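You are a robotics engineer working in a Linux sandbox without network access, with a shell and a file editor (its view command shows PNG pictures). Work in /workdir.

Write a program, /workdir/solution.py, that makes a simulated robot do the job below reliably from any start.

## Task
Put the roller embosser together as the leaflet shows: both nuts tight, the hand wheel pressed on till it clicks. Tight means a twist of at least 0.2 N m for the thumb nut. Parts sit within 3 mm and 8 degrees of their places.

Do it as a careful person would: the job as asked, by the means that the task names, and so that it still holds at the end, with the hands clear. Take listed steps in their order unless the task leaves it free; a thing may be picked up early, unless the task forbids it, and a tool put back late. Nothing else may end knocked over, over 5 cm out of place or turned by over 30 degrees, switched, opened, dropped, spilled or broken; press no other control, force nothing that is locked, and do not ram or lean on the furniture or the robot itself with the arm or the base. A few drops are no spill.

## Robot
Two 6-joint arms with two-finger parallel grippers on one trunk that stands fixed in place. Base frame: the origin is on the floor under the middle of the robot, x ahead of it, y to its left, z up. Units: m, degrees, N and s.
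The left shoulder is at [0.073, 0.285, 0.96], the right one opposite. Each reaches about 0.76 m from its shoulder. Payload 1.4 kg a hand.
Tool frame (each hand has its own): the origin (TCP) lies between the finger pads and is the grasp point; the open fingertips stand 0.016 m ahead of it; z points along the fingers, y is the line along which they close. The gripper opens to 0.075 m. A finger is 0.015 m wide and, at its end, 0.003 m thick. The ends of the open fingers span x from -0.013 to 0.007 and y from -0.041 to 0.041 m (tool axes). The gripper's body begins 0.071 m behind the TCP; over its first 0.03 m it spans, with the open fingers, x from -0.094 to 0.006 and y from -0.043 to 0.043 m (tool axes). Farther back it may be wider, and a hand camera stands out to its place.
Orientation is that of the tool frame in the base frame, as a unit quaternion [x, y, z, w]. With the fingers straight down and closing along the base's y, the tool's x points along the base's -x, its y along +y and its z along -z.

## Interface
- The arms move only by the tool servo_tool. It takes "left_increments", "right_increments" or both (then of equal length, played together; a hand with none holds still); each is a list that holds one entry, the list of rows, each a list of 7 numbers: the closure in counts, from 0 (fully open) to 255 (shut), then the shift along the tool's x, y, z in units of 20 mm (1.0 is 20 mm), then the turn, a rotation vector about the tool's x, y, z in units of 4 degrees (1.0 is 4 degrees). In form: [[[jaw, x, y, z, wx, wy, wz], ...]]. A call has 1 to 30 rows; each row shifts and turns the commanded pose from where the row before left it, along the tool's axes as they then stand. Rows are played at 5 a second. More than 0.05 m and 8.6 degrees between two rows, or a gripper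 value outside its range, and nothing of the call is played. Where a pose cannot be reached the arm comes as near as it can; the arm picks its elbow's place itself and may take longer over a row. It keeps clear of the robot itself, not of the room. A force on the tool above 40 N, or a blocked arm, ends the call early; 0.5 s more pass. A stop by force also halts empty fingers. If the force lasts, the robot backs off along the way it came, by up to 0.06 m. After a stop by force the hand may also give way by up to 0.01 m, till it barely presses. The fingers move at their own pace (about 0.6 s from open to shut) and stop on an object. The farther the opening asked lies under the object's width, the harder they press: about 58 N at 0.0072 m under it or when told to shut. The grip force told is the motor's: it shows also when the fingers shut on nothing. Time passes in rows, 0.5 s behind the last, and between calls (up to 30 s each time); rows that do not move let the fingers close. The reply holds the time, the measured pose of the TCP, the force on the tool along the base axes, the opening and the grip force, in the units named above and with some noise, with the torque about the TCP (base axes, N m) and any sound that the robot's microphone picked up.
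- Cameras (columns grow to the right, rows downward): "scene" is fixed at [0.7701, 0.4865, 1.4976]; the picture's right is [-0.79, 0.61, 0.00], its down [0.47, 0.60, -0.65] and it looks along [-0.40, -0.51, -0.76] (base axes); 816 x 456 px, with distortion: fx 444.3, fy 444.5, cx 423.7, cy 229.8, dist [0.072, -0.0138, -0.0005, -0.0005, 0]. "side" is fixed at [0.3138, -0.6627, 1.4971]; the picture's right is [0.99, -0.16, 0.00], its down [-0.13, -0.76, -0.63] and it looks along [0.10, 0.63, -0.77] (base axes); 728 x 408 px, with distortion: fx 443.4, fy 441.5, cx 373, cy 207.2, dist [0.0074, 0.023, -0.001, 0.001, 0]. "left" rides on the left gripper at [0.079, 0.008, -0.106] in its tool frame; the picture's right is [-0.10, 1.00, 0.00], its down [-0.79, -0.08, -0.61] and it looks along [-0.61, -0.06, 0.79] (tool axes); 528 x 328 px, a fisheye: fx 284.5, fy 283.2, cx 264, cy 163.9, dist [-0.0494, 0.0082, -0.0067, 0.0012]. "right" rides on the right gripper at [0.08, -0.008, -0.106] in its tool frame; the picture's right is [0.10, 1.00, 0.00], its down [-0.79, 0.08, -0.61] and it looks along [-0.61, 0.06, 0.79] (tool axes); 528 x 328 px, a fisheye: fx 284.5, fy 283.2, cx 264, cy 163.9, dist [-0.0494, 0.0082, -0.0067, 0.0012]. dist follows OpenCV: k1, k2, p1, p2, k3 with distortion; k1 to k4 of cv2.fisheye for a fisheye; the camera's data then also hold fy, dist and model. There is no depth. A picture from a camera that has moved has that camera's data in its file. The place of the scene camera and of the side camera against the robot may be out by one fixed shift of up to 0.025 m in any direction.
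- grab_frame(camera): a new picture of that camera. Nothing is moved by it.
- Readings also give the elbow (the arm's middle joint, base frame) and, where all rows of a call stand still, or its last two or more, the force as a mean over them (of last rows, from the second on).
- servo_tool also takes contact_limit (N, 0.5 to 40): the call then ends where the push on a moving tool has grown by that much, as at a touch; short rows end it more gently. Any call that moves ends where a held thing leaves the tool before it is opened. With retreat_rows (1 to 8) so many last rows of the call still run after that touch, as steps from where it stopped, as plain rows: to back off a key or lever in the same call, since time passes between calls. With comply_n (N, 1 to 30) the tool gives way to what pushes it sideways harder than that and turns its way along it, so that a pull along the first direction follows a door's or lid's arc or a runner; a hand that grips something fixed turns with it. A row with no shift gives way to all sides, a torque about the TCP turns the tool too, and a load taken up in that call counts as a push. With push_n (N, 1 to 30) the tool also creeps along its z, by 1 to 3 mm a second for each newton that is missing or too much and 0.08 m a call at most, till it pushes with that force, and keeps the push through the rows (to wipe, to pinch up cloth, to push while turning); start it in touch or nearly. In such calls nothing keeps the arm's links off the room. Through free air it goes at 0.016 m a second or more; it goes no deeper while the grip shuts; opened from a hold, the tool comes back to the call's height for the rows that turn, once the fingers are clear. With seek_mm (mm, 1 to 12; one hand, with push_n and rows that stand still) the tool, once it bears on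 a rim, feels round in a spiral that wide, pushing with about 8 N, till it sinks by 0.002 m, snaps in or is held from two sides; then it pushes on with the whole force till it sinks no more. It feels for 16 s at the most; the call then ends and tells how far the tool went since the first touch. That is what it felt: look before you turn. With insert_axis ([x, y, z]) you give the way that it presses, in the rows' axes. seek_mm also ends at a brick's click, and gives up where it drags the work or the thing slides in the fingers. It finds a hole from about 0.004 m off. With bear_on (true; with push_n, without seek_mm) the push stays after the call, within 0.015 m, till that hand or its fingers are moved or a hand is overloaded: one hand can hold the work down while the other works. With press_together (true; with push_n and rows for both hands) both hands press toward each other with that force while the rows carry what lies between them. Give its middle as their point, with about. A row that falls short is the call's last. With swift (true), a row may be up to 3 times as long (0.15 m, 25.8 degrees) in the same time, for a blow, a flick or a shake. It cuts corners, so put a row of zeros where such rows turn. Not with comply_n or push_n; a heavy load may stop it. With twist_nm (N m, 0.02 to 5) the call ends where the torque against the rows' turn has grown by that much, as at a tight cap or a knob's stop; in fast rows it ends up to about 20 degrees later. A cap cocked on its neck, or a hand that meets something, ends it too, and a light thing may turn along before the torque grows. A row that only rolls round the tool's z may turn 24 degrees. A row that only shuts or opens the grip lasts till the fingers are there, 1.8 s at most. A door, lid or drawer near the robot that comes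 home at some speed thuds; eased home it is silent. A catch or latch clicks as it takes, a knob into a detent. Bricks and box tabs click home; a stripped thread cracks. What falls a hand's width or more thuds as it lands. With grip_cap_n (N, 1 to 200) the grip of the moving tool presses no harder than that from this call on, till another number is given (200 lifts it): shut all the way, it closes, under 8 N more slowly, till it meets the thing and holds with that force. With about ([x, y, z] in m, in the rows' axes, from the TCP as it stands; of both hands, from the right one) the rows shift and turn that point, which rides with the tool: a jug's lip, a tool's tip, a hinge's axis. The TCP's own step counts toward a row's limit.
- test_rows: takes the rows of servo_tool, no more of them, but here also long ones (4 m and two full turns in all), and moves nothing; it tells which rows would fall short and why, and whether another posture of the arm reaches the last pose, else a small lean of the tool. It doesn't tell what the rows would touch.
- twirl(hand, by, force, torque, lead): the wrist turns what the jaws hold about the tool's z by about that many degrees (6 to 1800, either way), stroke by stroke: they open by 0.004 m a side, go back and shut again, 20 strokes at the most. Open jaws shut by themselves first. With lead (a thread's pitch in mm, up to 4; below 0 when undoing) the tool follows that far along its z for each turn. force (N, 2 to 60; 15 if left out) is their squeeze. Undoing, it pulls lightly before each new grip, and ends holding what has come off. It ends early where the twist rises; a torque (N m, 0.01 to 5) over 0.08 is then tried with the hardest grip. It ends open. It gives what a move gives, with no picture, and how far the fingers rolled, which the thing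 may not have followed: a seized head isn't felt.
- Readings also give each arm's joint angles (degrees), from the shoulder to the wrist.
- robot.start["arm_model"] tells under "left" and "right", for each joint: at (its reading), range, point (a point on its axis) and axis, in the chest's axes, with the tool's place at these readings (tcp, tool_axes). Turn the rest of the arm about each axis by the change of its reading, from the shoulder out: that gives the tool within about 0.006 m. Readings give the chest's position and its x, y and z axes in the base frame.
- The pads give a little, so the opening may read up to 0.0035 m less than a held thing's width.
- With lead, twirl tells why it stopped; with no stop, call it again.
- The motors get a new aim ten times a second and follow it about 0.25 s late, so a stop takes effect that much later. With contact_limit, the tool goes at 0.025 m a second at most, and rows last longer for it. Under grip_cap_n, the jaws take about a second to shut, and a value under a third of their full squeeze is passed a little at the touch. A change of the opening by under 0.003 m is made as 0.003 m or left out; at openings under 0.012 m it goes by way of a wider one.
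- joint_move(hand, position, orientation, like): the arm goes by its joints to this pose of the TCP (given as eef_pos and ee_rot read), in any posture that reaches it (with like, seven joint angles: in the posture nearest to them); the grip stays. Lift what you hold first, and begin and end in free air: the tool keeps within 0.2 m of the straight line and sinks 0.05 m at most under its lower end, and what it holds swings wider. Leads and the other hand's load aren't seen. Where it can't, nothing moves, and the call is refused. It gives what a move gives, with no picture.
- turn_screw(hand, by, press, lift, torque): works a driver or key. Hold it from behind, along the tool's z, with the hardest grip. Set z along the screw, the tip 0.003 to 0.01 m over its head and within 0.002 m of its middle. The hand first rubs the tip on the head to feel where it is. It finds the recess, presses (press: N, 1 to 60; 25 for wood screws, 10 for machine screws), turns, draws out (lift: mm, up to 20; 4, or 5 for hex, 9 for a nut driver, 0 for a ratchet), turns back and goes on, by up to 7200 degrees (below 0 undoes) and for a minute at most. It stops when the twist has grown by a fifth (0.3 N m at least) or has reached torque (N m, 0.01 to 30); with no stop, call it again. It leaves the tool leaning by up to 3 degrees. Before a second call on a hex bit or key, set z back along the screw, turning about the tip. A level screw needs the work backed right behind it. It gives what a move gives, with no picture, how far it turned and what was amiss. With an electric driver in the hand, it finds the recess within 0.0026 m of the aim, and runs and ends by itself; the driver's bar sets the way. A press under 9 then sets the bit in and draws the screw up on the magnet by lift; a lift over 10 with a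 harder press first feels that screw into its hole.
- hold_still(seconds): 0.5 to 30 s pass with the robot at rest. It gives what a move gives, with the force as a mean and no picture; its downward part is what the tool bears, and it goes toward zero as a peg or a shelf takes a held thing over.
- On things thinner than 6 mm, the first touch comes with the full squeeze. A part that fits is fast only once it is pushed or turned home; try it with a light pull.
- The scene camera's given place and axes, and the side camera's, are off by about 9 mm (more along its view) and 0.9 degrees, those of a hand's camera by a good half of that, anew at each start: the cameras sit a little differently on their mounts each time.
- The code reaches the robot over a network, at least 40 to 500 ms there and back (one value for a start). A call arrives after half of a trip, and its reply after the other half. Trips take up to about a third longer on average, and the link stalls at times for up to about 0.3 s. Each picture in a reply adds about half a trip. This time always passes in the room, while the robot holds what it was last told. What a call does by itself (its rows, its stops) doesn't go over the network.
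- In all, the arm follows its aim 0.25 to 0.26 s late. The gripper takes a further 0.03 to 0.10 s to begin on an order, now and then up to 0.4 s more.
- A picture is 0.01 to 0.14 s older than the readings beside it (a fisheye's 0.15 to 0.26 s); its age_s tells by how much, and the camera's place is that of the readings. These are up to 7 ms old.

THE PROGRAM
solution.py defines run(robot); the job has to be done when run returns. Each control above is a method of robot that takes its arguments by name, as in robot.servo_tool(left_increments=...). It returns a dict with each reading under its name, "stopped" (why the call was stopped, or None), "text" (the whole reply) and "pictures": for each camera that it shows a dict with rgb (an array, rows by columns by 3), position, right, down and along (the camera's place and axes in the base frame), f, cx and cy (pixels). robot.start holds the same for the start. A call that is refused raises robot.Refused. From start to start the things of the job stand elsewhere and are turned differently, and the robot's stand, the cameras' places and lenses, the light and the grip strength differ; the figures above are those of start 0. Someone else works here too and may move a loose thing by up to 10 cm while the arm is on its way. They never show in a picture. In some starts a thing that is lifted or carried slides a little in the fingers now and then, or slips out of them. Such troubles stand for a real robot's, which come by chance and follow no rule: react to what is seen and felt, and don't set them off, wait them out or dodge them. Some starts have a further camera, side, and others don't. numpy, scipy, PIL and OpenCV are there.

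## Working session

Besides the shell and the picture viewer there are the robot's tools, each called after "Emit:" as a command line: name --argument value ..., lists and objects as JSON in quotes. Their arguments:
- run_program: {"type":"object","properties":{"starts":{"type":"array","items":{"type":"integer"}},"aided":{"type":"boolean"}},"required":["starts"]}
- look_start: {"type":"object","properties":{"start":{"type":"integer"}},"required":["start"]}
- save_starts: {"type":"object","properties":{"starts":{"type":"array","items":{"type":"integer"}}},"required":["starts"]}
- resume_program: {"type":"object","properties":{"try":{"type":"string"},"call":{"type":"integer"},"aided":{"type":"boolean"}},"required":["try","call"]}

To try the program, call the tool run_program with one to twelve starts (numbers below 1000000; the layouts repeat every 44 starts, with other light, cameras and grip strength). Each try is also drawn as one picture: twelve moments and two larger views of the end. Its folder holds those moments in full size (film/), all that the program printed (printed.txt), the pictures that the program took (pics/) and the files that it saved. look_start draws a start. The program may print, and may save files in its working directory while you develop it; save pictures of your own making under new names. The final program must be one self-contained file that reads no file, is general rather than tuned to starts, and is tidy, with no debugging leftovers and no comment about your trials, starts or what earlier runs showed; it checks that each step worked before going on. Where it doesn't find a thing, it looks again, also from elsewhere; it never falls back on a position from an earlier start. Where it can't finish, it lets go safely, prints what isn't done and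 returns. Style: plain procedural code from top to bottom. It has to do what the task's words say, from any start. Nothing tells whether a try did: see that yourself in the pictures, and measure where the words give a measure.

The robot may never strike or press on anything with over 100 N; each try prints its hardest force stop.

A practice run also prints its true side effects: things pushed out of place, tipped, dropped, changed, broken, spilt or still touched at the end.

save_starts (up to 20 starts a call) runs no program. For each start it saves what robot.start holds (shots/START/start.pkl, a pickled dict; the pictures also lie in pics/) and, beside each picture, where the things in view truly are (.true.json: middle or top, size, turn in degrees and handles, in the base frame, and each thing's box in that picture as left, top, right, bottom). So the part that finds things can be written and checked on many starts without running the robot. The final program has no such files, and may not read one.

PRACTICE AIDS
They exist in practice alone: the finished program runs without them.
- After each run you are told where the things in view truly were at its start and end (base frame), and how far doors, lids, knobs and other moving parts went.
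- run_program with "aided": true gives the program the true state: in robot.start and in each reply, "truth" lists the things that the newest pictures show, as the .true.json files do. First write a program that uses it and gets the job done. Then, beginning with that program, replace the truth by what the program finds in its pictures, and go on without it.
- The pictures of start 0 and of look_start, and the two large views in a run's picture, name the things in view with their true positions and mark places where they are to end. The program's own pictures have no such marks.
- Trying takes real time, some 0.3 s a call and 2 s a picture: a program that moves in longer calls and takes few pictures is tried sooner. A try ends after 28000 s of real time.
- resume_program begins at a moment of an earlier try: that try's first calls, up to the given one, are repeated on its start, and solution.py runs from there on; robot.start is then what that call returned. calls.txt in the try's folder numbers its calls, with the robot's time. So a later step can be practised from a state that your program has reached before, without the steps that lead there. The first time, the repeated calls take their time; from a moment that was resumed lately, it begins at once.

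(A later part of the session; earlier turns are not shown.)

```bash
cd /workdir; cat src/l_handle.py src/m_seat.py
```

```text
# ---------------------------------------------------------------- taking a part and setting it down

def advance(cell, arm, tool, speed=0.08, share=1.0, **options):
    """Moves the command by what lies between the tool and a pose, so that the arm's present lag is made up for."""
    step = share * gap(arm["read"], reading_for(arm, tool))
    return play(cell, [(arm, line(arm["aim"], nudged(arm["aim"], step), speed))], **options)


def settle_at(cell, arm, tool, tolerance=0.8 * MM, tries=3):
    for _ in range(tries):
        distance, angle = apart(tool_now(arm), tool)
        if distance > tolerance or angle > 0.8:
            advance(cell, arm, tool, share=0.85)


def refit(cell, view, thing):
    """Fits a loose part to a close view. Returns whether it is still about there."""
    kind, guesses = thing["kind"], []
    for look_alike in [np.eye(4)] + [turn(X, 180)] * (kind == "half"):
        guess = make_thing(kind, thing["pose"] @ look_alike, spread_of((3.5 * MM, 3.5 * MM, 1.5 * MM), (1.5, 1.5, 6 if kind in SLIDERS else 1.5)))
        others = [other for other in cell["things"] if other is not thing]
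        search_thing([view], guess, others)
        settle(cell, [view], guess, others, (4, 3, 2))
        guesses.append(guess)
    if (thing["unsure"] or max(guess["support"] for guess in guesses) < LEAST_SUPPORT[kind] + 0.12) and SHAPES[kind]["radius"] < 0.04:
        study_colours(cell, view, thing)
        turns = [pose(cell["mat"]["pose"][:3, :3]) @ one for one in orientations(kind)]
        guesses += filter(None, [fit_at(cell, [view], [evidence(view, kind)], kind, thing["pose"][:3, 3], turns, others, 0.014)])
    best = max(guesses, key=merit)
    if kind == "half":
        best["pose"] = with_groove(view, best["pose"], thing["pose"])
    thing["pose"], thing["support"], thing["unsure"] = best["pose"], best["support"], False
    return best["support"] > LEAST_SUPPORT[kind] and best["seen"] > 60


def grasp_pose(plan):
    """The planned grasp on the part as it is now known."""
    return plan["thing"]["pose"] @ plan["symmetry"] @ plan["grasp"] @ plan["skew"]


def hover_over(cell, plan):
    """Brings the open fingers over the part and looks at it. Returns whether it is there."""
    arm = plan["arm"]
    park(cell, other_arm(cell, arm))
    arm["asked"] = max(plan["opening"], 0.04)
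    travel(cell, arm, grasp_pose(plan) @ shift(z=-HOVER))
    view = take_view(cell, arm)
    align(cell, view, plan["thing"])
    return refit(cell, view, plan["thing"])


def take(cell, plan):
    """Closes the fingers on the part and lifts it. Returns whether it is in the hand."""
    arm, thing, tool = plan["arm"], plan["thing"], grasp_pose(plan)
    arm["asked"] = plan["opening"]
    advance(cell, arm, tool @ shift(z=-0.018))
    settle_at(cell, arm, tool @ shift(z=-0.018), 1.2 * MM, 2)
    advance(cell, arm, tool)
    settle_at(cell, arm, tool, 1.2 * MM, 1)
    set_opening(cell, arm, 0.0)
    holds = abs(arm["opening"] - plan["width"] + MM) < 3 * MM
    if holds:
        in_hand = inverse(tool_now(arm)) @ thing["pose"] @ plan["symmetry"]
        arm["held"], arm["in hand"] = thing, squared_up(in_hand, inverse(plan["grasp"]))
        arm["as taken"] = arm["in hand"]
    else:
        set_opening(cell, arm, plan["opening"])
    advance(cell, arm, shift(z=0.03) @ tool_now(arm))
    return holds and still_held(arm, plan)


def squared_up(in_hand, planned):
    """The pose in the hand that the closing fingers leave: as planned, but for what can slide between flat pads."""
    return nudged(planned, gap(planned, in_hand) * (1, 0, 1, 0, 1, 0))


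def still_held(arm, plan):
    if abs(arm["opening"] - plan["width"] + MM) > 3 * MM:
        arm["held"] = None
    return arm["held"] is not None


def let_go(cell, arm, opening, away):
    """Opens the fingers, draws the hand back so far, and raises it clear of everything."""
    set_opening(cell, arm, opening)
    arm["held"] = None
    back = shift(*away) @ tool_now(arm)
    way = [reading_for(arm, tool) for tool in (back, shift(z=needed_lift(cell, arm, back)) @ back)]
    way = [nudged(arm["aim"], gap(arm["read"], reading)) for reading in way]
    play(cell, [(arm, line(arm["aim"], way[0], 0.06) + line(way[0], way[1], 0.12))])


def move_frame(cell, where):
    """Notes a new pose of the frame, with all that is in it."""
    for thing in cell["things"]:
        if thing["seat"]:
            thing["pose"] = where @ thing["seat"]["pose"]
    cell["frame"]["pose"] = where


def fit_held(cell, view):
    """Fits the pose in the hand of what the hand holds."""
    arm = view["arm"]
    held, tool = arm["held"], tool_now(arm)
    held["pose"], held["spread"] = tool @ arm["in hand"], spread_of((1.5 * MM, 0.6 * MM, 1.2 * MM), (1.2, 4, 1.2), tool[:3, :3])
    held["expected"] = tool @ arm["as taken"]
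    search_thing([view], held, cell["things"])
    adjust([view], [held], (4, 3, 3, 2, 2), cell["things"])
    del held["expected"]
    arm["in hand"] = inverse(tool) @ held["pose"]


def set_down(cell, plan):
    """Lays the held part on the mat."""
    arm, thing, release = plan["arm"], plan["thing"], plan["release"]
    end = shift(z=release["rise"]) @ release["held"]
    travel(cell, arm, shift(z=0.02) @ end @ inverse(arm["in hand"]))
    if still_held(arm, plan):
        view = take_view(cell, arm)
        align(cell, view, thing)
        fit_held(cell, view)
        settle_at(cell, arm, shift(z=0.008) @ end @ inverse(arm["in hand"]), 1.5 * MM)
        advance(cell, arm, shift(z=-2.5 * MM) @ end @ inverse(arm["in hand"]), 0.03)
        let_go(cell, arm, release["opening"], -0.025 * tool_now(arm)[:3, 2])
        thing["pose"], thing["unsure"] = release["pose"], apart(release["pose"], release["held"])[1] > 5


def look_for(cell, thing):
    """Forgets where a part was and looks for it, beginning there."""
    cell["things"] = [other for other in cell["things"] if other is not thing]
    search(cell, thing["kind"], thing["pose"][:3, 3] * (1, 1, 0) + cell["mat"]["pose"][2, 3] * Z)


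def pick_up(cell, plan):
    """Looks at the part, and takes it if it lies as planned. Returns whether it is in the hand."""
    thing, before = plan["thing"], plan["thing"]["pose"]
    if not hover_over(cell, plan):
        look_for(cell, thing)
        return False
    distance, angle = apart(before, thing["pose"])
    return distance < 0.008 and angle < 10 and take(cell, plan)


def lay_aside(cell, thing, avoid):
    """Moves a part to a free spot that is clear of the things to be avoided."""
    for _ in range(4):
        plan = any(other is thing for other in cell["things"]) and plan_aside(cell, thing, avoid)
        if plan and pick_up(cell, plan):
            set_down(cell, plan)
            return


def look_at_frame(cell, arm, doubt=1.0):
    """Takes a view and fits the frame, the hand's place and the pose of what it holds. Returns the view."""
    view = take_view(cell, arm)
    frame = make_thing("frame", cell["frame"]["pose"], spread_of((2.5 * MM * doubt, 2.5 * MM * doubt, 0.01 * MM), (0.01, 0.01, doubt)))
    others = [thing for thing in cell["things"] if thing is not cell["frame"]]
    view["camera"] = tool_now(arm) @ arm["mount"]
    search_camera(view, [frame], others, spread_of(2 * MM * doubt, 0.6 * doubt))
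    adjust([view], [frame], (4, 3, 3, 2, 2), others, CAMERA_SPREAD)
    move_frame(cell, frame["pose"])
    cell["frame"]["support"] = frame["support"]
    arm["beyond"] = gap(true_tool(arm, arm["read"]), view["camera"] @ inverse(arm["mount"]))
    if arm["held"]:
        fit_held(cell, view)
    return view


# ---------------------------------------------------------------- putting parts into the frame

# How far a nut slides onto its stud before the thread takes it.
NUT_LEAD_IN = 4 * MM


def guide_axes(kind):
    """Two directions across the way on which a part goes in, and the direction that it comes from, in the frame's axes."""
    return np.transpose([Y, Z, X]) if kind == "wheel" else np.eye(3)


def tool_for(cell, arm, place, rise, aside=(0, 0)):
    """The tool pose that has the held part so far off a place given in the frame's own axes."""
    return cell["frame"]["pose"] @ shift(*guide_axes(arm["held"]["kind"]) @ np.r_[aside, rise]) @ place @ inverse(arm["in hand"])


def offset_now(cell, arm, place):
    """From a place in the frame to the held part, along its guide axes."""
    return (apply(inverse(cell["frame"]["pose"]), arm["held"]["pose"][:3, 3]) - place[:3, 3]) @ guide_axes(arm["held"]["kind"])


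def steer(cell, arm, place, shifts, speed=0.04):
    """Takes the command through these shifts along the held part's guide axes. Returns the part's offset after that."""
    axes = cell["frame"]["pose"][:3, :3] @ guide_axes(arm["held"]["kind"])
    aims = [arm["aim"]] + [shift(*axes @ one) @ arm["aim"] for one in shifts]
    if not play(cell, [(arm, [step for a, b in zip(aims, aims[1:]) for step in line(a, b, speed)])]):
        raise Trouble("the arm was stopped at the frame")
    return offset_now(cell, arm, place)


def ring(radius):
    """Shifts that go once round and back to the middle."""
    return [radius * spin(angle * Z) @ X for angle in np.arange(7) * np.pi / 3] + [np.zeros(3)]


def enter(cell, arm, place, entry, aside):
    """Lowers the held part in small steps, keeping it in line, and feels round where it rests. Returns the rise that it gets to."""
    offsets = [offset_now(cell, arm, place)]
    while offsets[-1][2] > entry - 2 * MM and len(offsets) < 14:
        offsets.append(steer(cell, arm, place, [np.r_[0.6 * (aside - offsets[-1][:2]), -3.5 * MM]]))
        span = 2 if offsets[-1][2] < entry + 4 * MM else 4
        if len(offsets) > span and offsets[-1 - span][2] - offsets[-1][2] < 2 * MM:
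            break
    for radius in (4 * MM, 6 * MM):
        if offsets[-1][2] > entry - 2 * MM:
            offsets.append(steer(cell, arm, place, ring(radius)))
    return offsets[-1][2]


def slide_down(cell, arm, place, goal, lean=0.0):
    """Slides the guided part down to a rise, leaning so far along the first guide axis. Returns the rise that it gets to."""
    level = rise = offset_now(cell, arm, place)[2]
    lowest, stalls = goal - (4 if goal > 1.5 * MM else 6) * MM, 0
    while rise > goal + 1.5 * MM and stalls < (2 if rise < goal + 8 * MM else 4):
        step, before = np.array([lean, 0, max(level - 18 * MM, rise - 20 * MM, lowest) - level]), rise
        level, lean = level + step[2], 0.0
        rise = steer(cell, arm, place, [step + aside for aside in ring(stalls * 2.5 * MM)] if stalls else [step], 0.045)[2]
        stalls += before - rise < 1.5 * MM or level <= lowest
    return rise


def slip_past_collar(cell, arm, place, goal):
    """Seats a bearing over a roller. It may land on the collar: then it drags the roller inward and comes down again."""
    outward = np.sign(place[0, 3]) * X
    rise = slide_down(cell, arm, place, goal, 3 * MM * outward[0])
    for attempt in range(3):
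        if rise > goal + 3.5 * MM or rise > 3.3 * MM and attempt == 0:
            dragging = [-4 * Z, -4 * Z - 13 * outward, 13 * Z - 4 * outward, 13 * Z + 2 * outward, np.zeros(3)]
            rise = steer(cell, arm, place, np.array(dragging) * MM)[2]
    return rise


def entry_rise(kind, place):
    """The rise over its place at which a part comes level with the top of the posts or pins, or with the end of the stub."""
    if kind == "wheel":
        return 14 * MM
    top = {"bridge": STUD_TOP, "nut": STUD_TOP, "feed": FEED_PIN_TOP}.get(kind, POST_TOP) * MM
    return top - (place[2, 3] - COLLAR if kind in ROLLERS else apply(place, SHAPES[kind]["corners"])[:, 2].min())


def line_up(cell, arm, place, rise):
    """Brings the held part to rest over its place, looking again after each long correction."""
    for _ in range(3):
        look_at_frame(cell, arm)
        distance, angle = apart(tool_now(arm), tool_for(cell, arm, place, rise))
        settle_at(cell, arm, tool_for(cell, arm, place, rise), 1.2 * MM, 2)
        if distance < 0.015 and angle < 3:
            break


def find_way_in(cell, plan, place, entry):
    """Tries the held part at its place and at spots round it, till it is guided. Returns whether it is."""
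    arm, rim = plan["arm"], entry
    for attempt in range(16):
        aside = 1.1 * MM * np.sqrt(attempt % 8) * spin(2.4 * attempt * Z)[:2, 0]
        if attempt:
            advance(cell, arm, tool_for(cell, arm, place, rim + 13 * MM, aside), 0.05)
        if not still_held(arm, plan):
            return False
        if attempt % 4 < 2:
            line_up(cell, arm, place, rim + 7 * MM)
        rise = enter(cell, arm, place, rim, aside)
        if rise < rim - 2 * MM:
            return True
        rim = max(rim, min(rise, entry + 3 * MM))
    advance(cell, arm, tool_for(cell, arm, place, rim + 20 * MM), 0.05)
    return False


def put_in(cell, plan, seat_pose):
    """Puts the held part into its place and lets it go. Returns whether it did."""
    arm, kind = plan["arm"], plan["thing"]["kind"]
    place, goal = seat_pose @ plan["release"]["symmetry"], plan["release"]["rise"]
    entry = entry_rise(kind, place)
    travel(cell, arm, tool_for(cell, arm, place, entry + 15 * MM))
    if kind in ROLLERS and still_held(arm, plan):
        line_up(cell, arm, place, entry + 5 * MM)
        entry = COLLAR - 2 * MM
        advance(cell, arm, tool_for(cell, arm, place, entry + 14 * MM), 0.05)
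    if not find_way_in(cell, plan, place, entry):
        return False
    if kind == "double" or kind == "half" and place[2, 3] > 0.05:
        slip_past_collar(cell, arm, place, goal)
    else:
        slide_down(cell, arm, place, {"nut": entry - NUT_LEAD_IN, "wheel": 2 * MM}.get(kind, goal))
    let_go(cell, arm, plan["release"]["opening"], 0.02 * Z)
    return True


def side_view(cell, arm, thing):
    """A slanting view of a part in the frame, from the side that shows most of its edges."""
    choices = []
    for aside in (-60, -30, 0, 30, 60):
        tool, cost = viewpoint(cell, arm, thing["pose"][:3, 3], 0.17 + thing["shape"]["radius"], aside, 15)
        view = dict(cell["blank view"], arm=arm, camera=tool @ arm["mount"], opening=arm["opening"])
        shown = edges_of(view, thing, *visible_outline(view, thing, cell["things"]))["length"].sum()
        choices.append((np.log(shown + 1) - 0.01 * cost - 0.002 * apart(tool_now(arm), tool)[1], tool))
    travel(cell, arm, max(choices, key=lambda choice: choice[0])[1])
    return look_at_frame(cell, arm)
```

```bash
cd /workdir; cat src/n_nuts.py src/o_wheel.py src/p_build.py; cat tools/live.py tools/hooks.py
```

```text
# ---------------------------------------------------------------- running the thumb nuts down

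NUT_OPEN, NUT_HELD = 0.043, 0.0215


def longest_run(good):
    """Start and length of the longest row of true values."""
    edges = np.flatnonzero(np.diff(np.r_[0, good, 0]))
    starts, lengths = edges[::2], edges[1::2] - edges[::2]
    return (starts[lengths.argmax()], lengths.max()) if len(starts) else (0, 0)


def stroke_for(arm, middle):
    """Tool poses 5 degrees apart, clockwise, on the longest turn that the arm can give a nut whose middle is there."""
    best, headings = [], np.arange(0, -720, -5)
    for tilt in (0, 10, -10, 20, -20, 30, -30):
        leaning = turn(Y, tilt) @ pose(DOWN) @ shift(0.08 * MM * tilt, 0, -14.5 * MM)
        grasp = shift(z=-2.5 * MM - apply(leaning, FINGER_POINTS[:5])[:, 2].min()) @ leaning
        tools = np.array([shift(*middle) @ turn(Z, angle) @ grasp for angle in headings])
        start, length = longest_run(joint_room(arm, tools) > 4)
        if min(length, 37) > len(best) + 4:
            best = list(tools[start + max(length - 37, 0) // 2:][:min(length, 37)])
    return best


def twist_lag(arm):
    """By how many degrees the hand trails a clockwise command; the wrist gives a degree for about 0.115 N m."""
    return np.degrees(gap(arm["aim"], arm["read"])[5])


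def tighten(cell, arm):
    """Turns the nut on with the hardest grip till it takes about 0.35 N m. Returns whether it did."""
    set_opening(cell, arm, 0.0)
    for _ in range(10):
        aim = nudged(arm["aim"], np.r_[np.zeros(5), np.radians(twist_lag(arm) - 7)], apply(arm["aim"], 0.012 * Z))
        if not play(cell, [(arm, [aim] * 2)]) or arm["opening"] < 0.018 or twist_lag(arm) < 1.2:
            return False
        if twist_lag(arm) > 3.6:
            return True
    return False


def screw_down(cell, nut):
    """Runs a nut down its stud, quickly for the first five turns, and tightens it. Returns whether it is tight."""
    middle = (cell["frame"]["pose"] @ nut["seat"]["pose"])[:3, 3]
    arm, tools = max(((arm, stroke_for(arm, middle)) for arm in cell["arms"]),
                     key=lambda choice: len(choice[1]) - 20 * np.linalg.norm(middle - choice[0]["shoulder"]))
    if len(tools) < 9:
        raise Trouble("a thumb nut is out of reach")
    park(cell, other_arm(cell, arm))
    arm["asked"] = NUT_OPEN
    travel(cell, arm, shift(z=0.018) @ tools[0])
    look_at_frame(cell, arm)
    tools = [shift(*((cell["frame"]["pose"] @ nut["seat"]["pose"])[:3, 3] - middle)) @ tool for tool in tools]
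    stroke, tight = [reading_for(arm, tool) for tool in tools], False
    play(cell, [(arm, line(arm["aim"], stroke[0], 0.05))])
    while nut["turned"] < 9 * 360 and not tight:
        nut["turned"] += 5 * (len(stroke) - 1)
        arm["asked"] = NUT_HELD
        free = play(cell, [(arm, [arm["aim"]] + stroke[::-4 if nut["turned"] < 5.6 * 360 else -2][::-1])], swift=True, twist_nm=0.15)
        if arm["opening"] < 0.018:
            break
        if free:
            strain = gap(arm["aim"], arm["read"])[:2]
            stroke = [shift(*0.5 * strain * k / len(stroke)) @ reading for k, reading in enumerate(stroke)]
        if not free or twist_lag(arm) > 2:
            tight = tighten(cell, arm)
        if not tight:
            arm["asked"] = NUT_OPEN
            here = np.argmin([apart(arm["aim"], reading)[1] for reading in stroke])
            play(cell, [(arm, [arm["aim"]] * 2 + stroke[:here + 1:4][::-1])], swift=True)
    let_go(cell, arm, NUT_OPEN, 0.02 * Z)
    return tight


# ---------------------------------------------------------------- pressing the hand wheel home

CLAMP_OPEN, CLAMP_HOME = 0.058, 0.0352


def clamp_poses():
    """Tool poses in the frame that have one fingertip behind the post and the other on the face of the hand wheel."""
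    found = []
    for tilt, y, z in ((30, 31, 42), (40, 29, 42), (20, 37, 36)):
        along = -spin(np.radians(-tilt) * X) @ Z
        found.append(pose(np.transpose([np.cross(-X, along), -X, along]), np.array([93, y, z]) * MM - 0.016 * along))
    return np.array(found)


def press_wheel(cell):
    """Squeezes the hand wheel onto its stub, against the post. Returns whether it clicked home."""
    costs = reach_costs(cell, cell["frame"]["pose"] @ clamp_poses()) + (0, 4, 8)
    if not np.isfinite(costs.min()):
        raise Trouble("the hand wheel can't be reached for pressing")
    side, choice = np.unravel_index(costs.argmin(), costs.shape)
    arm, clamp = cell["arms"][side], clamp_poses()[choice]
    park(cell, other_arm(cell, arm))
    arm["asked"] = CLAMP_OPEN
    travel(cell, arm, cell["frame"]["pose"] @ clamp @ shift(z=-0.07))
    look_at_frame(cell, arm)
    tool = cell["frame"]["pose"] @ clamp
    settle_at(cell, arm, tool @ shift(z=-0.035))
    advance(cell, arm, tool, 0.04)
    settle_at(cell, arm, tool, 1.2 * MM, 2)
    set_opening(cell, arm, 0.0)
    clicked = any(word in cell["reply"]["text"] for word in ("snap", "click")) or 0.031 < arm["opening"] < CLAMP_HOME
    let_go(cell, arm, CLAMP_OPEN, -0.06 * tool_now(arm)[:3, 2])
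    return clicked


# ---------------------------------------------------------------- the assembly, step by step

def loose(cell, kind):
    return [thing for thing in cell["things"] if thing["kind"] == kind and not thing["seat"]]


def fetch(cell, place):
    """Takes a part for this place in hand, setting it down and taking it anew where that is needed. Returns the plan of the last move."""
    kind = place["kind"]
    for _ in range(12):
        if not loose(cell, kind):
            search(cell, kind)
        if not loose(cell, kind):
            raise Trouble("no " + place["name"] + " was found")
        plan = plan_move(cell, loose(cell, kind), cell["frame"]["pose"] @ place["pose"])
        if not plan:
            raise Trouble("the " + place["name"] + " can't be taken where it lies")
        if pick_up(cell, plan):
            if plan["final"]:
                return plan
            set_down(cell, plan)
    raise Trouble("the " + place["name"] + " could not be taken")


def fit_part(cell, place):
    """Brings a part to its place in the frame and makes it fast there."""
    plan = fetch(cell, place)
    thing = plan["thing"]
    if not put_in(cell, plan, place["pose"]):
        raise Trouble("the " + place["name"] + " did not go in")
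    thing["seat"], thing["pose"] = place, cell["frame"]["pose"] @ place["pose"]
    side_view(cell, plan["arm"], thing)
    thing["turned"] = 0
    if place["kind"] == "nut" and not screw_down(cell, thing):
        raise Trouble("a thumb nut did not get tight")
    if place["kind"] == "wheel" and not any(press_wheel(cell) for _ in range(3)):
        raise Trouble("the hand wheel did not click home")


def run(robot):
    cell, done = make_cell(robot), 0
    try:
        survey(cell)
        bring_frame(cell)
        for place in SEATS:
            fit_part(cell, place)
            done += 1
    except Trouble as trouble:
        print("Stopped:", trouble)
        print("Not done:", ", ".join(place["name"] for place in SEATS[done:]))
    for arm in cell["arms"]:
        park(cell, arm)
# helpers for test programs that run on the robot
import sys; sys.path[:0]=['/workdir/tools']
from lib import *
exec(compile(src(),'SRC','exec'))
from sheet import sheet
np.set_printoptions(suppress=True,precision=2,linewidth=200)
U=np.array([1000]*3+[57.3]*3)
NAME={'embosser frame':'frame','half bearing':'half','double bearing':'double','spring pad':'pad','rubber roller':'rubber','flower roller':'flower','top bridge':'bridge','feed plate':'feed','thumb nut':'nut','hand wheel':'wheel'}
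G={'calls':0,'truth':None,'log':None}
def log(*a):
    if G['log'] is None: G['log']=open('log.txt','w')
    print(f"[{G['calls']}]",*a,file=G['log'],flush=True)
class Proxy:
    def __init__(s,r): s.r=r;s.start=r.start;s.Refused=r.Refused;G.update(calls=0,log=None,truth=r.start.get('truth'))
    def __getattr__(s,n):
        def call(**k):
            G['calls']+=1;r=getattr(s.r,n)(**k);G['last']=r
            if r.get('truth'): G['truth']=r['truth']
            if n=='servo_tool':
                for l in r['text'].split('\n'):
                    if not l.startswith(('time_s','left_','right_','left ','right ','chest','stopped')) and l.strip(): log('NOTE',l[:200])
            if r.get('stopped'): log('STOPPED',n,r['stopped'])
            for l in r['text'].split('\n'):
                if n!='servo_tool' and any(w in l.lower() for w in('sound','heard','click','thud','crack')): log('HEARD',l[:200])
            return r
        return call
def state(cell,arm,tag=''):
    r=cell['reply'];h=arm['hand']
    log(tag,'lag',gap(arm['aim'],arm['read'])*U,'F',r.get(h+'_mean force',r[h+'_wrist_force']),'T',r[h+'_wrist_torque'],'w',arm['opening'],r['stopped'] or '')
def save(cell,name):
    c={k:v for k,v in cell.items() if k not in('robot','reply','grasps','blank view')}
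    sh=[(t,t.pop('shape')) for t in cell['things']+[cell[k] for k in('mat','ground','rests','leaflet')]]
    pickle.dump((c,G['calls']),open(f'{name}.pkl','wb'))
    for t,s in sh: t['shape']=s
    log('SAVED',name)
def load(robot,path):
    c,n=pickle.load(open(path,'rb'))
    for t in c['things']+[c[k] for k in('mat','ground','rests','leaflet')]: t['shape']=SHAPES[t['kind']]
    c.update(robot=robot,grasps={})
    for t in c['things']:
        if t['kind'] in('flower','wheel') and not t['seat'] and t['pose'][1,0]>0: t['pose']=t['pose']@turn(Z,180)
    st=pickle.load(open('/workdir/shots/0/start.pkl','rb'))['pictures']['left'];c['blank view']={'rgb':st['rgb'],'lens':st}
    for t in c['things']: t.setdefault('unsure',False)
    if robot: G['calls']=n;take_in(c,robot.start)
    return c
def drawn(view,things,others=None,s=2,g=0.7):
    im=cv2.resize((255*(view['rgb']/255)**g).astype(np.uint8),None,fx=s,fy=s,interpolation=cv2.INTER_CUBIC)
    for t in things:
        e=edges_of(view,t,*visible_outline(view,t,things if others is None else others))
        for u in e['pixels']: cv2.circle(im,(int(((u[0]+.5)*s-.5)*16),int(((u[1]+.5)*s-.5)*16)),8,(0,255,255),-1,cv2.LINE_AA,4)
    return im
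def shot(cell,view,name,things=None):
    cv2.imwrite(f"{G['calls']:03d}_{name}.jpg",drawn(view,things or cell['things'],cell['things'])[:,:,::-1])
def raw(v): return dict(hand=v['arm']['hand'],rgb=v['rgb'],lens=v['lens'],read=v['read'],camera=v['camera'],opening=v['opening'],mount=v['arm']['mount'])
def true_in_frame(kind,near=None):
    T=G['truth'];F=[t for t in T if t['name']=='embosser frame']
    if F: G['F']=shift(*F[0]['centre'])@turn(Z,F[0]['yaw'])@shift(z=-.056)
    return [(apply(inverse(G['F']),t['centre']).round(4)*1000,t['tilt'],t['yaw'],[round(z*1000-749) for z in t['foot_top_z']]) for t in T if NAME.get(t['name'])==kind and np.linalg.norm(apply(inverse(G['F']),t['centre'])[:2])<.125]
def file_view(cell,path,opening):
    import json
    j=json.load(open(path+'.json'));j['rgb']=cv2.imread(path+'.png')[:,:,::-1].copy()
    return make_view(cell['arms'][path.endswith('right')],j,opening)
def crop(view,things,others=None,r=55,s=4):
    u=project(view['lens'],apply(inverse(view['camera']),things[0]['pose'][:3,3][None]))[0]
    return cv2.getRectSubPix(drawn(view,things,others,s),(2*r*s,2*r*s),(float(u[0]*s),float(u[1]*s)))
def brief(r): return ' | '.join(l for l in r['text'].split('\n') if not l.startswith(('left_','right_','left ','right ','chest')))
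exec(compile(open('/workdir/tools/hooks.py').read(),'HOOKS','exec'))
# wraps the program's functions with logging; exec'd in live's namespace
import time as _t, traceback as _tb
def wrap(name):
    def deco(f):
        inner=globals()[name]
        globals()[name]=lambda *a,**k: f(inner,*a,**k)
    return deco
def now(cell): return 't=%.0f'%cell['reply']['time_s']
def keep(cell,view,name):
    things=[{k:v for k,v in t.items() if k!='shape'} for t in cell['things']]
    arm=view['arm'];held=[i for i,t in enumerate(cell['things']) if t is arm['held']]
    a={k:v for k,v in arm.items() if k!='held'}
    pickle.dump(dict(view=raw(view),arm=a,held=held,things=things,mat=cell['mat']['pose'],truth=G['truth']),open(f"{G['calls']:03d}_{name}.view",'wb'))
def true_near(kind,place,r=25):
    try: return [(p-place[:3,3]*1000,a) for p,a,*b in true_in_frame(kind) if np.linalg.norm(p[:2]-place[:2,3]*1000)<r and abs(p[2]-place[2,3]*1000-35)<45]
    except Exception: return None
@wrap('survey')
def _(f,cell):
    f(cell);log('SURVEY',now(cell),' '.join('%s%.0f'%(t['kind'][:3],100*t['support']) for t in cell['things']),'missing',[k for k in COUNTS if missing(cell,k)]);save(cell,'surveyed')
@wrap('search')
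def _(f,cell,kind,near=None):
    log('SEARCH',kind,near,now(cell));f(cell,kind,near);log('SEARCHED',kind,missing(cell,kind),now(cell))
@wrap('bring_frame')
def _(f,cell):
    f(cell);log('FRAME AT',cell['frame']['pose'][:3,3]*1000,heading(cell['frame']['pose'][:3,0]),now(cell));save(cell,'placed')
@wrap('drag')
def _(f,cell,plan):
    log('DRAG',plan['arm']['hand'],len(plan['path']),plan['width'],gap(cell['frame']['pose'],plan['path'][-1])*U);G['loud']=1;f(cell,plan);G['loud']=0;log('dragged, short by',gap(cell['frame']['pose'],plan['path'][-1])*U)
@wrap('fit_frame')
def _(f,cell,view,doubt):
    b=cell['frame']['pose'];r=f(cell,view,doubt);log('fit_frame',r,gap(b,cell['frame']['pose'])*U);shot(cell,view,'frame');return r
@wrap('play')
def _(f,cell,paths,**k):
    r=f(cell,paths,**k)
    if G.get('loud') or not r: state(cell,paths[0][0],'      ')
    return r
@wrap('plan_move')
def _(f,cell,things,where):
    t=_t.process_time();p=f(cell,things,where)
    log('PLAN',things[0]['kind'],now(cell),'cpu %.1f'%(_t.process_time()-t),p and '%s cost %.0f moves %d rise %.1f open %.0f w %.0f skew %.0f'%(p['arm']['hand'],p['cost'],p['moves'],p['release']['rise']*1000,p['opening']*1000,p['width']*1000,apart(p['skew'],np.eye(4))[1]));return p
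@wrap('lay_aside')
def _(f,cell,thing,avoid): log('ASIDE',thing['kind']);f(cell,thing,avoid)
@wrap('refit')
def _(f,cell,view,thing):
    b=thing['pose'];r=f(cell,view,thing);log('hover',r,'%.2f'%thing['support'],gap(b,thing['pose'])*U,'match %.2f'%view['match'],'beyond',view['arm']['beyond']*U);shot(cell,view,'hover_'+thing['kind']);keep(cell,view,'hover_'+thing['kind']);return r
@wrap('take')
def _(f,cell,plan):
    r=f(cell,plan);a=plan['arm'];log('take',r,'w %.1f'%(a['opening']*1000),r and gap(inverse(plan['grasp']),a['in hand'])*U);return r
@wrap('set_down')
def _(f,cell,plan): log('SET DOWN');f(cell,plan)
@wrap('travel')
def _(f,cell,arm,tool,rest=1):
    r=f(cell,arm,tool,rest)
    if not r: log('TRAVEL FAILED',arm['hand'],gap(tool_now(arm),tool)*U)
    return r
@wrap('look_at_frame')
def _(f,cell,arm,*a):
    b=cell['frame']['pose'];v=f(cell,arm,*a);t=arm['held'];s='look F%.2f'%cell['frame']['support'];name=G.get('tag') or (t['kind'] if t else 'look')
    shot(cell,v,name);keep(cell,v,name);d=gap(b,cell['frame']['pose'])*U
    if t and G.get('place') is not None:
        place=G['place'];log(s,d[[0,1,5]],'P%.2f/%.0f'%(t['support'],t['seen']),'slip',gap(arm['as taken'],arm['in hand'])*U,'at',gap(place,inverse(cell['frame']['pose'])@t['pose'])*U,'true',(true_near(t['kind'],place) or [])[-1:])
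    else: log(s,d[[0,1,5]])
    return v
@wrap('put_in')
def _(f,cell,plan,seat_pose,*a):
    G['place']=seat_pose@plan['release']['symmetry'];r=f(cell,plan,seat_pose,*a);G['place']=None;log('put_in',r);return r
@wrap('steer')
def _(f,cell,arm,place,shifts,*a):
    r=f(cell,arm,place,shifts,*a);log('   r%d %5.1f'%(len(shifts),shifts[-1][2]*1000),gap(place,inverse(cell['frame']['pose'])@arm['held']['pose'])*U,cell['reply'][arm['hand']+'_wrist_force']);return r
for _n in ('enter','slide_down','slip_past_collar'):
    def _w(f,*a,_n=_n):
        r=f(*a);log(' ',_n,'%.1f -> %.1f'%(a[3]*1000,r*1000));return r
    wrap(_n)(_w)
@wrap('side_view')
def _(f,cell,arm,thing):
    G['tag']='check_'+thing['kind'];v=f(cell,arm,thing);G['tag']=None;log('CHECK true',true_near(thing['kind'],thing['seat']['pose']));return v
@wrap('screw_down')
def _(f,cell,nut,*a):
    save(cell,'nut%d'%G['calls']);G['loud']=1;r=f(cell,nut,*a);G['loud']=0;log('SCREWED',r,now(cell));return r
@wrap('press_wheel')
def _(f,cell):
    save(cell,'wheel%d'%G['calls']);G['loud']=1;r=f(cell);G['loud']=0;log('PRESSED',r,now(cell));return r
@wrap('fit_part')
def _(f,cell,place):
    k=[i for i,s in enumerate(SEATS) if s is place or s['name']==place['name'] and np.allclose(s['pose'],place['pose'])][0]
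    log('==== SEAT',k,place['name'],now(cell));f(cell,place);save(cell,'s%d'%k)
@wrap('run')
def _(f,robot):
    try: f(Proxy(robot))
    except Exception: t=[l for l in _tb.format_exc().split('\n') if 'SRC' in l or l[:1]!=' '];log('\n'.join(t));print('\n'.join(t[-4:]))
    log('END t=%.0f cpu %.0f'%(G['last']['time_s'] if 'time_s' in G['last'] else -1,_t.process_time()))
```

```bash
cd /workdir; for s in 2; do echo == $s; awk '/==== SEAT 11/{p=1} p' runs/029_start$s/log.txt | cut -c1-175 | head -90; done
```

```text
== 2
[327] ==== SEAT 11 thumb nut t=473
[327] PLAN nut t=473 cpu 0.7 right cost 13 moves 1 rise 0.0 open 40 w 26 skew 0
[330] hover True 0.65 [ 0.69 -0.06 -0.81 -0.    0.   -0.12] match 0.63 beyond [-1.33  0.45 -0.98  0.09 -0.11  0.12]
[337] take True w 24.2 [-0.21  0.   -0.18  0.   -0.02  0.  ]
[339] look F0.69 [-1.53  2.23  0.18] P0.60/207 slip [ 0.37  0.01 -0.27 -0.11  0.66  0.  ] at [-5.5   2.79 13.79  0.19 -0.34 -0.12] true [(array([-7.5,  3.6, 12. ]), 0)]
[342]    r1  -3.5 [ 0.47 -0.12 12.7   0.15  0.01 -0.13] [1.7, -0.5, -0.2]
[343]    r1  -3.5 [ 0.93 -0.19  9.92 -0.06 -0.08 -0.13] [1.9, 1.0, 0.1]
[344]    r1  -3.5 [ 1.86 -0.43  8.24 -0.32 -0.06 -0.13] [10.0, 2.9, 0.9]
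[345]    r1  -3.5 [ 1.35 -0.28  7.66 -0.46  0.01  0.03] [3.9, 2.2, 3.3]
[345]   enter 10.0 -> 7.7
[346]    r1  -5.7 [ 0.76 -0.31  7.39 -0.71  0.03 -0.13] [2.1, 1.0, 3.8]
[346]   slide_down 6.0 -> 7.4
[348] put_in True
[350] look F0.56 [ 0.46 -0.8   0.06]
[350] CHECK true [(array([-0.1,  0.3,  6. ]), 0)]
[350] SAVED nut350
[351]        lag [-0.2  -0.01 -5.76  0.19 -0.62  0.03] F [-0.2, -0.4, 2.0] T [-0.04, 0.03, 0.01] w 0.043 
[352] look F0.62 [0.02 0.89 0.12]
[353]        lag [ 0.12 -2.18 -1.46  0.05 -1.12 -0.05] F [-6.1, -4.3, 1.8] T [-0.02, 0.03, 0.0] w 0.043 
[354]        lag [-0.35 -0.07 -1.16  0.17 -1.04  0.86] F [0.5, -0.8, 1.3] T [-0.17, 0.09, 0.09] w 0.0235 
[355]        lag [ 3.52 17.72 -3.56  3.25 -1.99  0.67] F [-6.5, -0.9, -1.6] T [0.04, -0.2, -0.09] w 0.0424 
[356]        lag [25.62 -6.63 -3.56 -0.52 -5.99 -1.51] F [3.7, -1.8, -0.6] T [0.01, -0.02, 0.1] w 0.0211 
[357]        lag [ 3.82 19.42 -5.76  3.92 -1.99  0.62] F [8.7, 7.4, 1.4] T [0.05, 0.0, -0.07] w 0.043 
[358]        lag [ 5.56 -9.51 -5.46 -1.6  -1.66 -0.43] F [8.3, 1.0, 1.7] T [-0.01, 0.04, 0.08] w 0.0211 
[359]        lag [ 3.62 19.92 -8.06  3.36 -1.8   0.73] F [0.4, 3.3, 0.1] T [-0.05, -0.07, -0.1] w 0.0429 
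[360]        lag [ 9.75 -2.38 -3.76  0.01 -2.78 -0.58] F [9.4, 2.2, 2.1] T [-0.02, -0.03, 0.08] w 0.0213 
[361]        lag [ 3.72 20.22 -7.76  3.28 -1.75  0.84] F [6.1, 6.9, 0.3] T [-0.08, -0.05, -0.09] w 0.0432 
[362]        lag [ 5.31 -1.52 -4.96 -0.37 -1.59 -0.26] F [7.3, 3.1, 1.4] T [-0.01, 0.01, -0.01] w 0.0211 
[363]        lag [ 3.82 19.72 -6.96  3.47 -1.87  0.82] F [9.1, 8.7, -0.4] T [0.0, 0.03, -0.07] w 0.043 
[364]        lag [-2.27 -3.58 -7.66 -0.96  0.12  0.03] F [-7.5, -4.8, -1.3] T [0.04, -0.04, 0.06] w 0.0214 
[365]        lag [ 3.42 19.32 -7.26  3.36 -1.79  0.58] F [4.3, 6.1, -0.6] T [0.02, -0.14, -0.16] w 0.0424 
[366]        lag [-2.47 -2.54 -7.36 -0.68 -0.3   0.12] F [-9.3, -4.7, -1.3] T [0.04, -0.01, 0.05] w 0.0214 
[367]        lag [ 3.62 19.32 -7.26  3.38 -1.82  0.99] F [-4.7, 0.4, -1.8] T [0.01, -0.18, -0.12] w 0.0434 
[368]        lag [-0.07 -0.6  -5.26 -0.43 -0.32  0.13] F [-6.7, -3.9, -1.1] T [0.02, -0.03, 0.02] w 0.0213 
[369]        lag [ 3.92 19.02 -6.56  3.23 -1.98  0.47] F [3.1, 4.7, 1.4] T [-0.02, -0.12, -0.11] w 0.0432 
[370]        lag [ 2.47  0.59 -5.76 -0.05 -1.49 -0.04] F [7.6, 3.5, 1.0] T [0.0, 0.05, 0.01] w 0.0211 
[371]        lag [ 3.92 19.62 -7.96  3.06 -1.61  0.61] F [2.7, 4.8, 0.4] T [0.0, -0.06, -0.11] w 0.043 
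[372]        lag [-2.43 -2.7  -6.96 -0.51 -0.02 -0.05] F [-9.8, -4.8, -0.7] T [-0.03, -0.04, 0.0] w 0.0211 
[373]        lag [ 3.42 19.12 -7.16  3.6  -1.68  0.93] F [-7.3, -1.2, -1.8] T [-0.03, -0.16, -0.13] w 0.0429 
[374]        lag [-2.05  0.01 -7.66 -0.47 -0.16  0.21] F [-0.1, -0.8, 0.4] T [0.05, 0.04, 0.04] w 0.0219 
[375]        lag [ 3.82 19.12 -6.76  3.41 -1.96  0.82] F [9.1, 8.5, -0.4] T [-0.06, -0.02, -0.09] w 0.0427 
[376]        lag [-3.05 -0.19 -7.26 -0.65  0.23  0.34] F [-9.5, -6.3, -1.5] T [0.11, -0.03, 0.08] w 0.0221 
[377]        lag [ 3.52 18.62 -5.36  3.41 -1.95  0.66] F [6.8, 5.8, 1.1] T [-0.02, -0.05, -0.12] w 0.0429 
[378]        lag [-2.27 -1.7  -6.56 -0.55  0.17  0.35] F [2.1, 0.7, -0.2] T [-0.02, -0.02, 0.09] w 0.0211 
[379]        lag [ 3.22 18.52 -6.96  3.11 -1.78  0.75] F [-7.2, -1.7, -3.1] T [0.04, -0.17, -0.1] w 0.043 
[380]        lag [-1.86 -0.47 -7.26 -0.63 -0.2   0.21] F [-5.7, -3.1, -1.6] T [0.04, 0.01, 0.03] w 0.0211 
[381]        lag [ 3.52 18.02 -5.76  2.93 -1.8   0.51] F [2.6, 4.3, -0.1] T [0.0, -0.12, -0.09] w 0.043 
[382]        lag [-1.46 -0.74 -7.56 -0.59 -0.35  0.23] F [8.7, 3.4, 1.1] T [0.02, 0.04, 0.01] w 0.021 
[383]        lag [ 3.52 18.12 -5.86  3.26 -2.    0.82] F [7.7, 8.2, 0.4] T [0.02, 0.02, -0.13] w 0.0429 
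[384]        lag [-1.65 -0.88 -7.26 -0.53 -0.26  0.12] F [9.1, 3.8, 0.9] T [0.01, 0.06, 0.06] w 0.0222 
[385]        lag [ 3.12 17.32 -4.86  2.93 -1.8   0.51] F [-6.7, -1.8, -1.9] T [0.06, -0.1, -0.09] w 0.043 
[386]        lag [-1.05 -0.05 -6.36 -0.53 -0.26  0.22] F [6.6, 1.9, 0.8] T [0.01, 0.06, 0.01] w 0.021 
[387]        lag [ 3.52 17.22 -4.26  3.12 -1.51  0.62] F [6.7, 6.0, 0.8] T [0.11, -0.02, -0.08] w 0.043 
[388]        lag [-2.94 -0.23 -6.96 -0.41 -0.07  0.11] F [-7.9, -5.0, -1.3] T [0.01, -0.09, 0.08] w 0.0219 
[389]        lag [ 2.82 17.72 -7.16  3.03 -1.46  0.63] F [-8.3, -2.6, -2.6] T [0.01, -0.17, -0.14] w 0.0427 
[390]        lag [ 2.92 17.72 -6.86  2.97 -1.55  0.62] F [-1.67, 1.76, -1.34] T [0.04, -0.14, -0.05] w 0.0429 
[391]        lag [ -4.67   4.65 -10.13   0.52   0.48   0.34] F [8.9, 6.4, 0.5] T [0.03, 0.07, 0.01] w 0.0429 
[391] SCREWED False t=660
[392] END t=664 cpu 42
```

```bash
cd /workdir; grep -l twirl scratch/*.py runs/*/calls.txt 2>/dev/null; grep -h twirl runs/*/calls.txt | cut -c1-200 | head -20; sed -n 350,358p runs/029_start2/calls.txt | cut -c1-400; ls runs/029_start2 | head -100 | tr '\n' ' '
```

```text
runs/021_start32/calls.txt
runs/022_start32/calls.txt
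406 641.9 s twirl
69 165.5 s twirl
71 231.8 s twirl
350 503.7 s grab_frame
351 509.3 s servo_tool
352 509.5 s grab_frame
353 510.8 s servo_tool
354 514.9 s servo_tool
355 518.2 s servo_tool
356 522.6 s servo_tool
357 525.9 s servo_tool
358 530.3 s servo_tool
032_look.jpg 032_look.view 044_frame.jpg 047_hover_half.jpg 047_hover_half.view 056_half.jpg 056_half.view 069_check_half.jpg 069_check_half.view 071_hover_half.jpg 071_hover_half.view 080_half.jpg 080_half.view 093_check_half.jpg 093_check_half.view 096_hover_rubber.jpg 096_hover_rubber.view 105_rubber.jpg 105_rubber.view 108_rubber.jpg 108_rubber.view 111_rubber.jpg 111_rubber.view 121_check_rubber.jpg 121_check_rubber.view 124_hover_double.jpg 124_hover_double.view 133_double.jpg 133_double.view 136_double.jpg 136_double.view 148_check_double.jpg 148_check_double.view 150_hover_double.jpg 150_hover_double.view 159_double.jpg 159_double.view 170_check_double.jpg 170_check_double.view 173_hover_flower.jpg 173_hover_flower.view 181_flower.jpg 181_flower.view 185_flower.jpg 185_flower.view 195_check_flower.jpg 195_check_flower.view 198_hover_half.jpg 198_hover_half.view 205_half.jpg 205_half.view 217_check_half.jpg 217_check_half.view 220_hover_half.jpg 220_hover_half.view 223_hover_half.jpg 223_hover_half.view 230_half.jpg 230_half.view 242_check_half.jpg 242_check_half.view 244_hover_pad.jpg 244_hover_pad.view 253_pad.jpg 253_pad.view 264_check_pad.jpg 264_check_pad.view 266_hover_pad.jpg 266_hover_pad.view 273_pad.jpg 273_pad.view 286_check_pad.jpg 286_check_pad.view 289_hover_bridge.jpg 289_hover_bridge.view 298_bridge.jpg 298_bridge.view 308_bridge.jpg 308_bridge.view 311_bridge.jpg 311_bridge.view 327_check_bridge.jpg 327_check_bridge.view 330_hover_nut.jpg 330_hover_nut.view 339_nut.jpg 339_nut.view 350_check_nut.jpg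 350_check_nut.view 352_look.jpg 352_look.view calls.txt film film.png log.txt nut350.pkl pics placed.pkl printed.txt s0.pkl 
```

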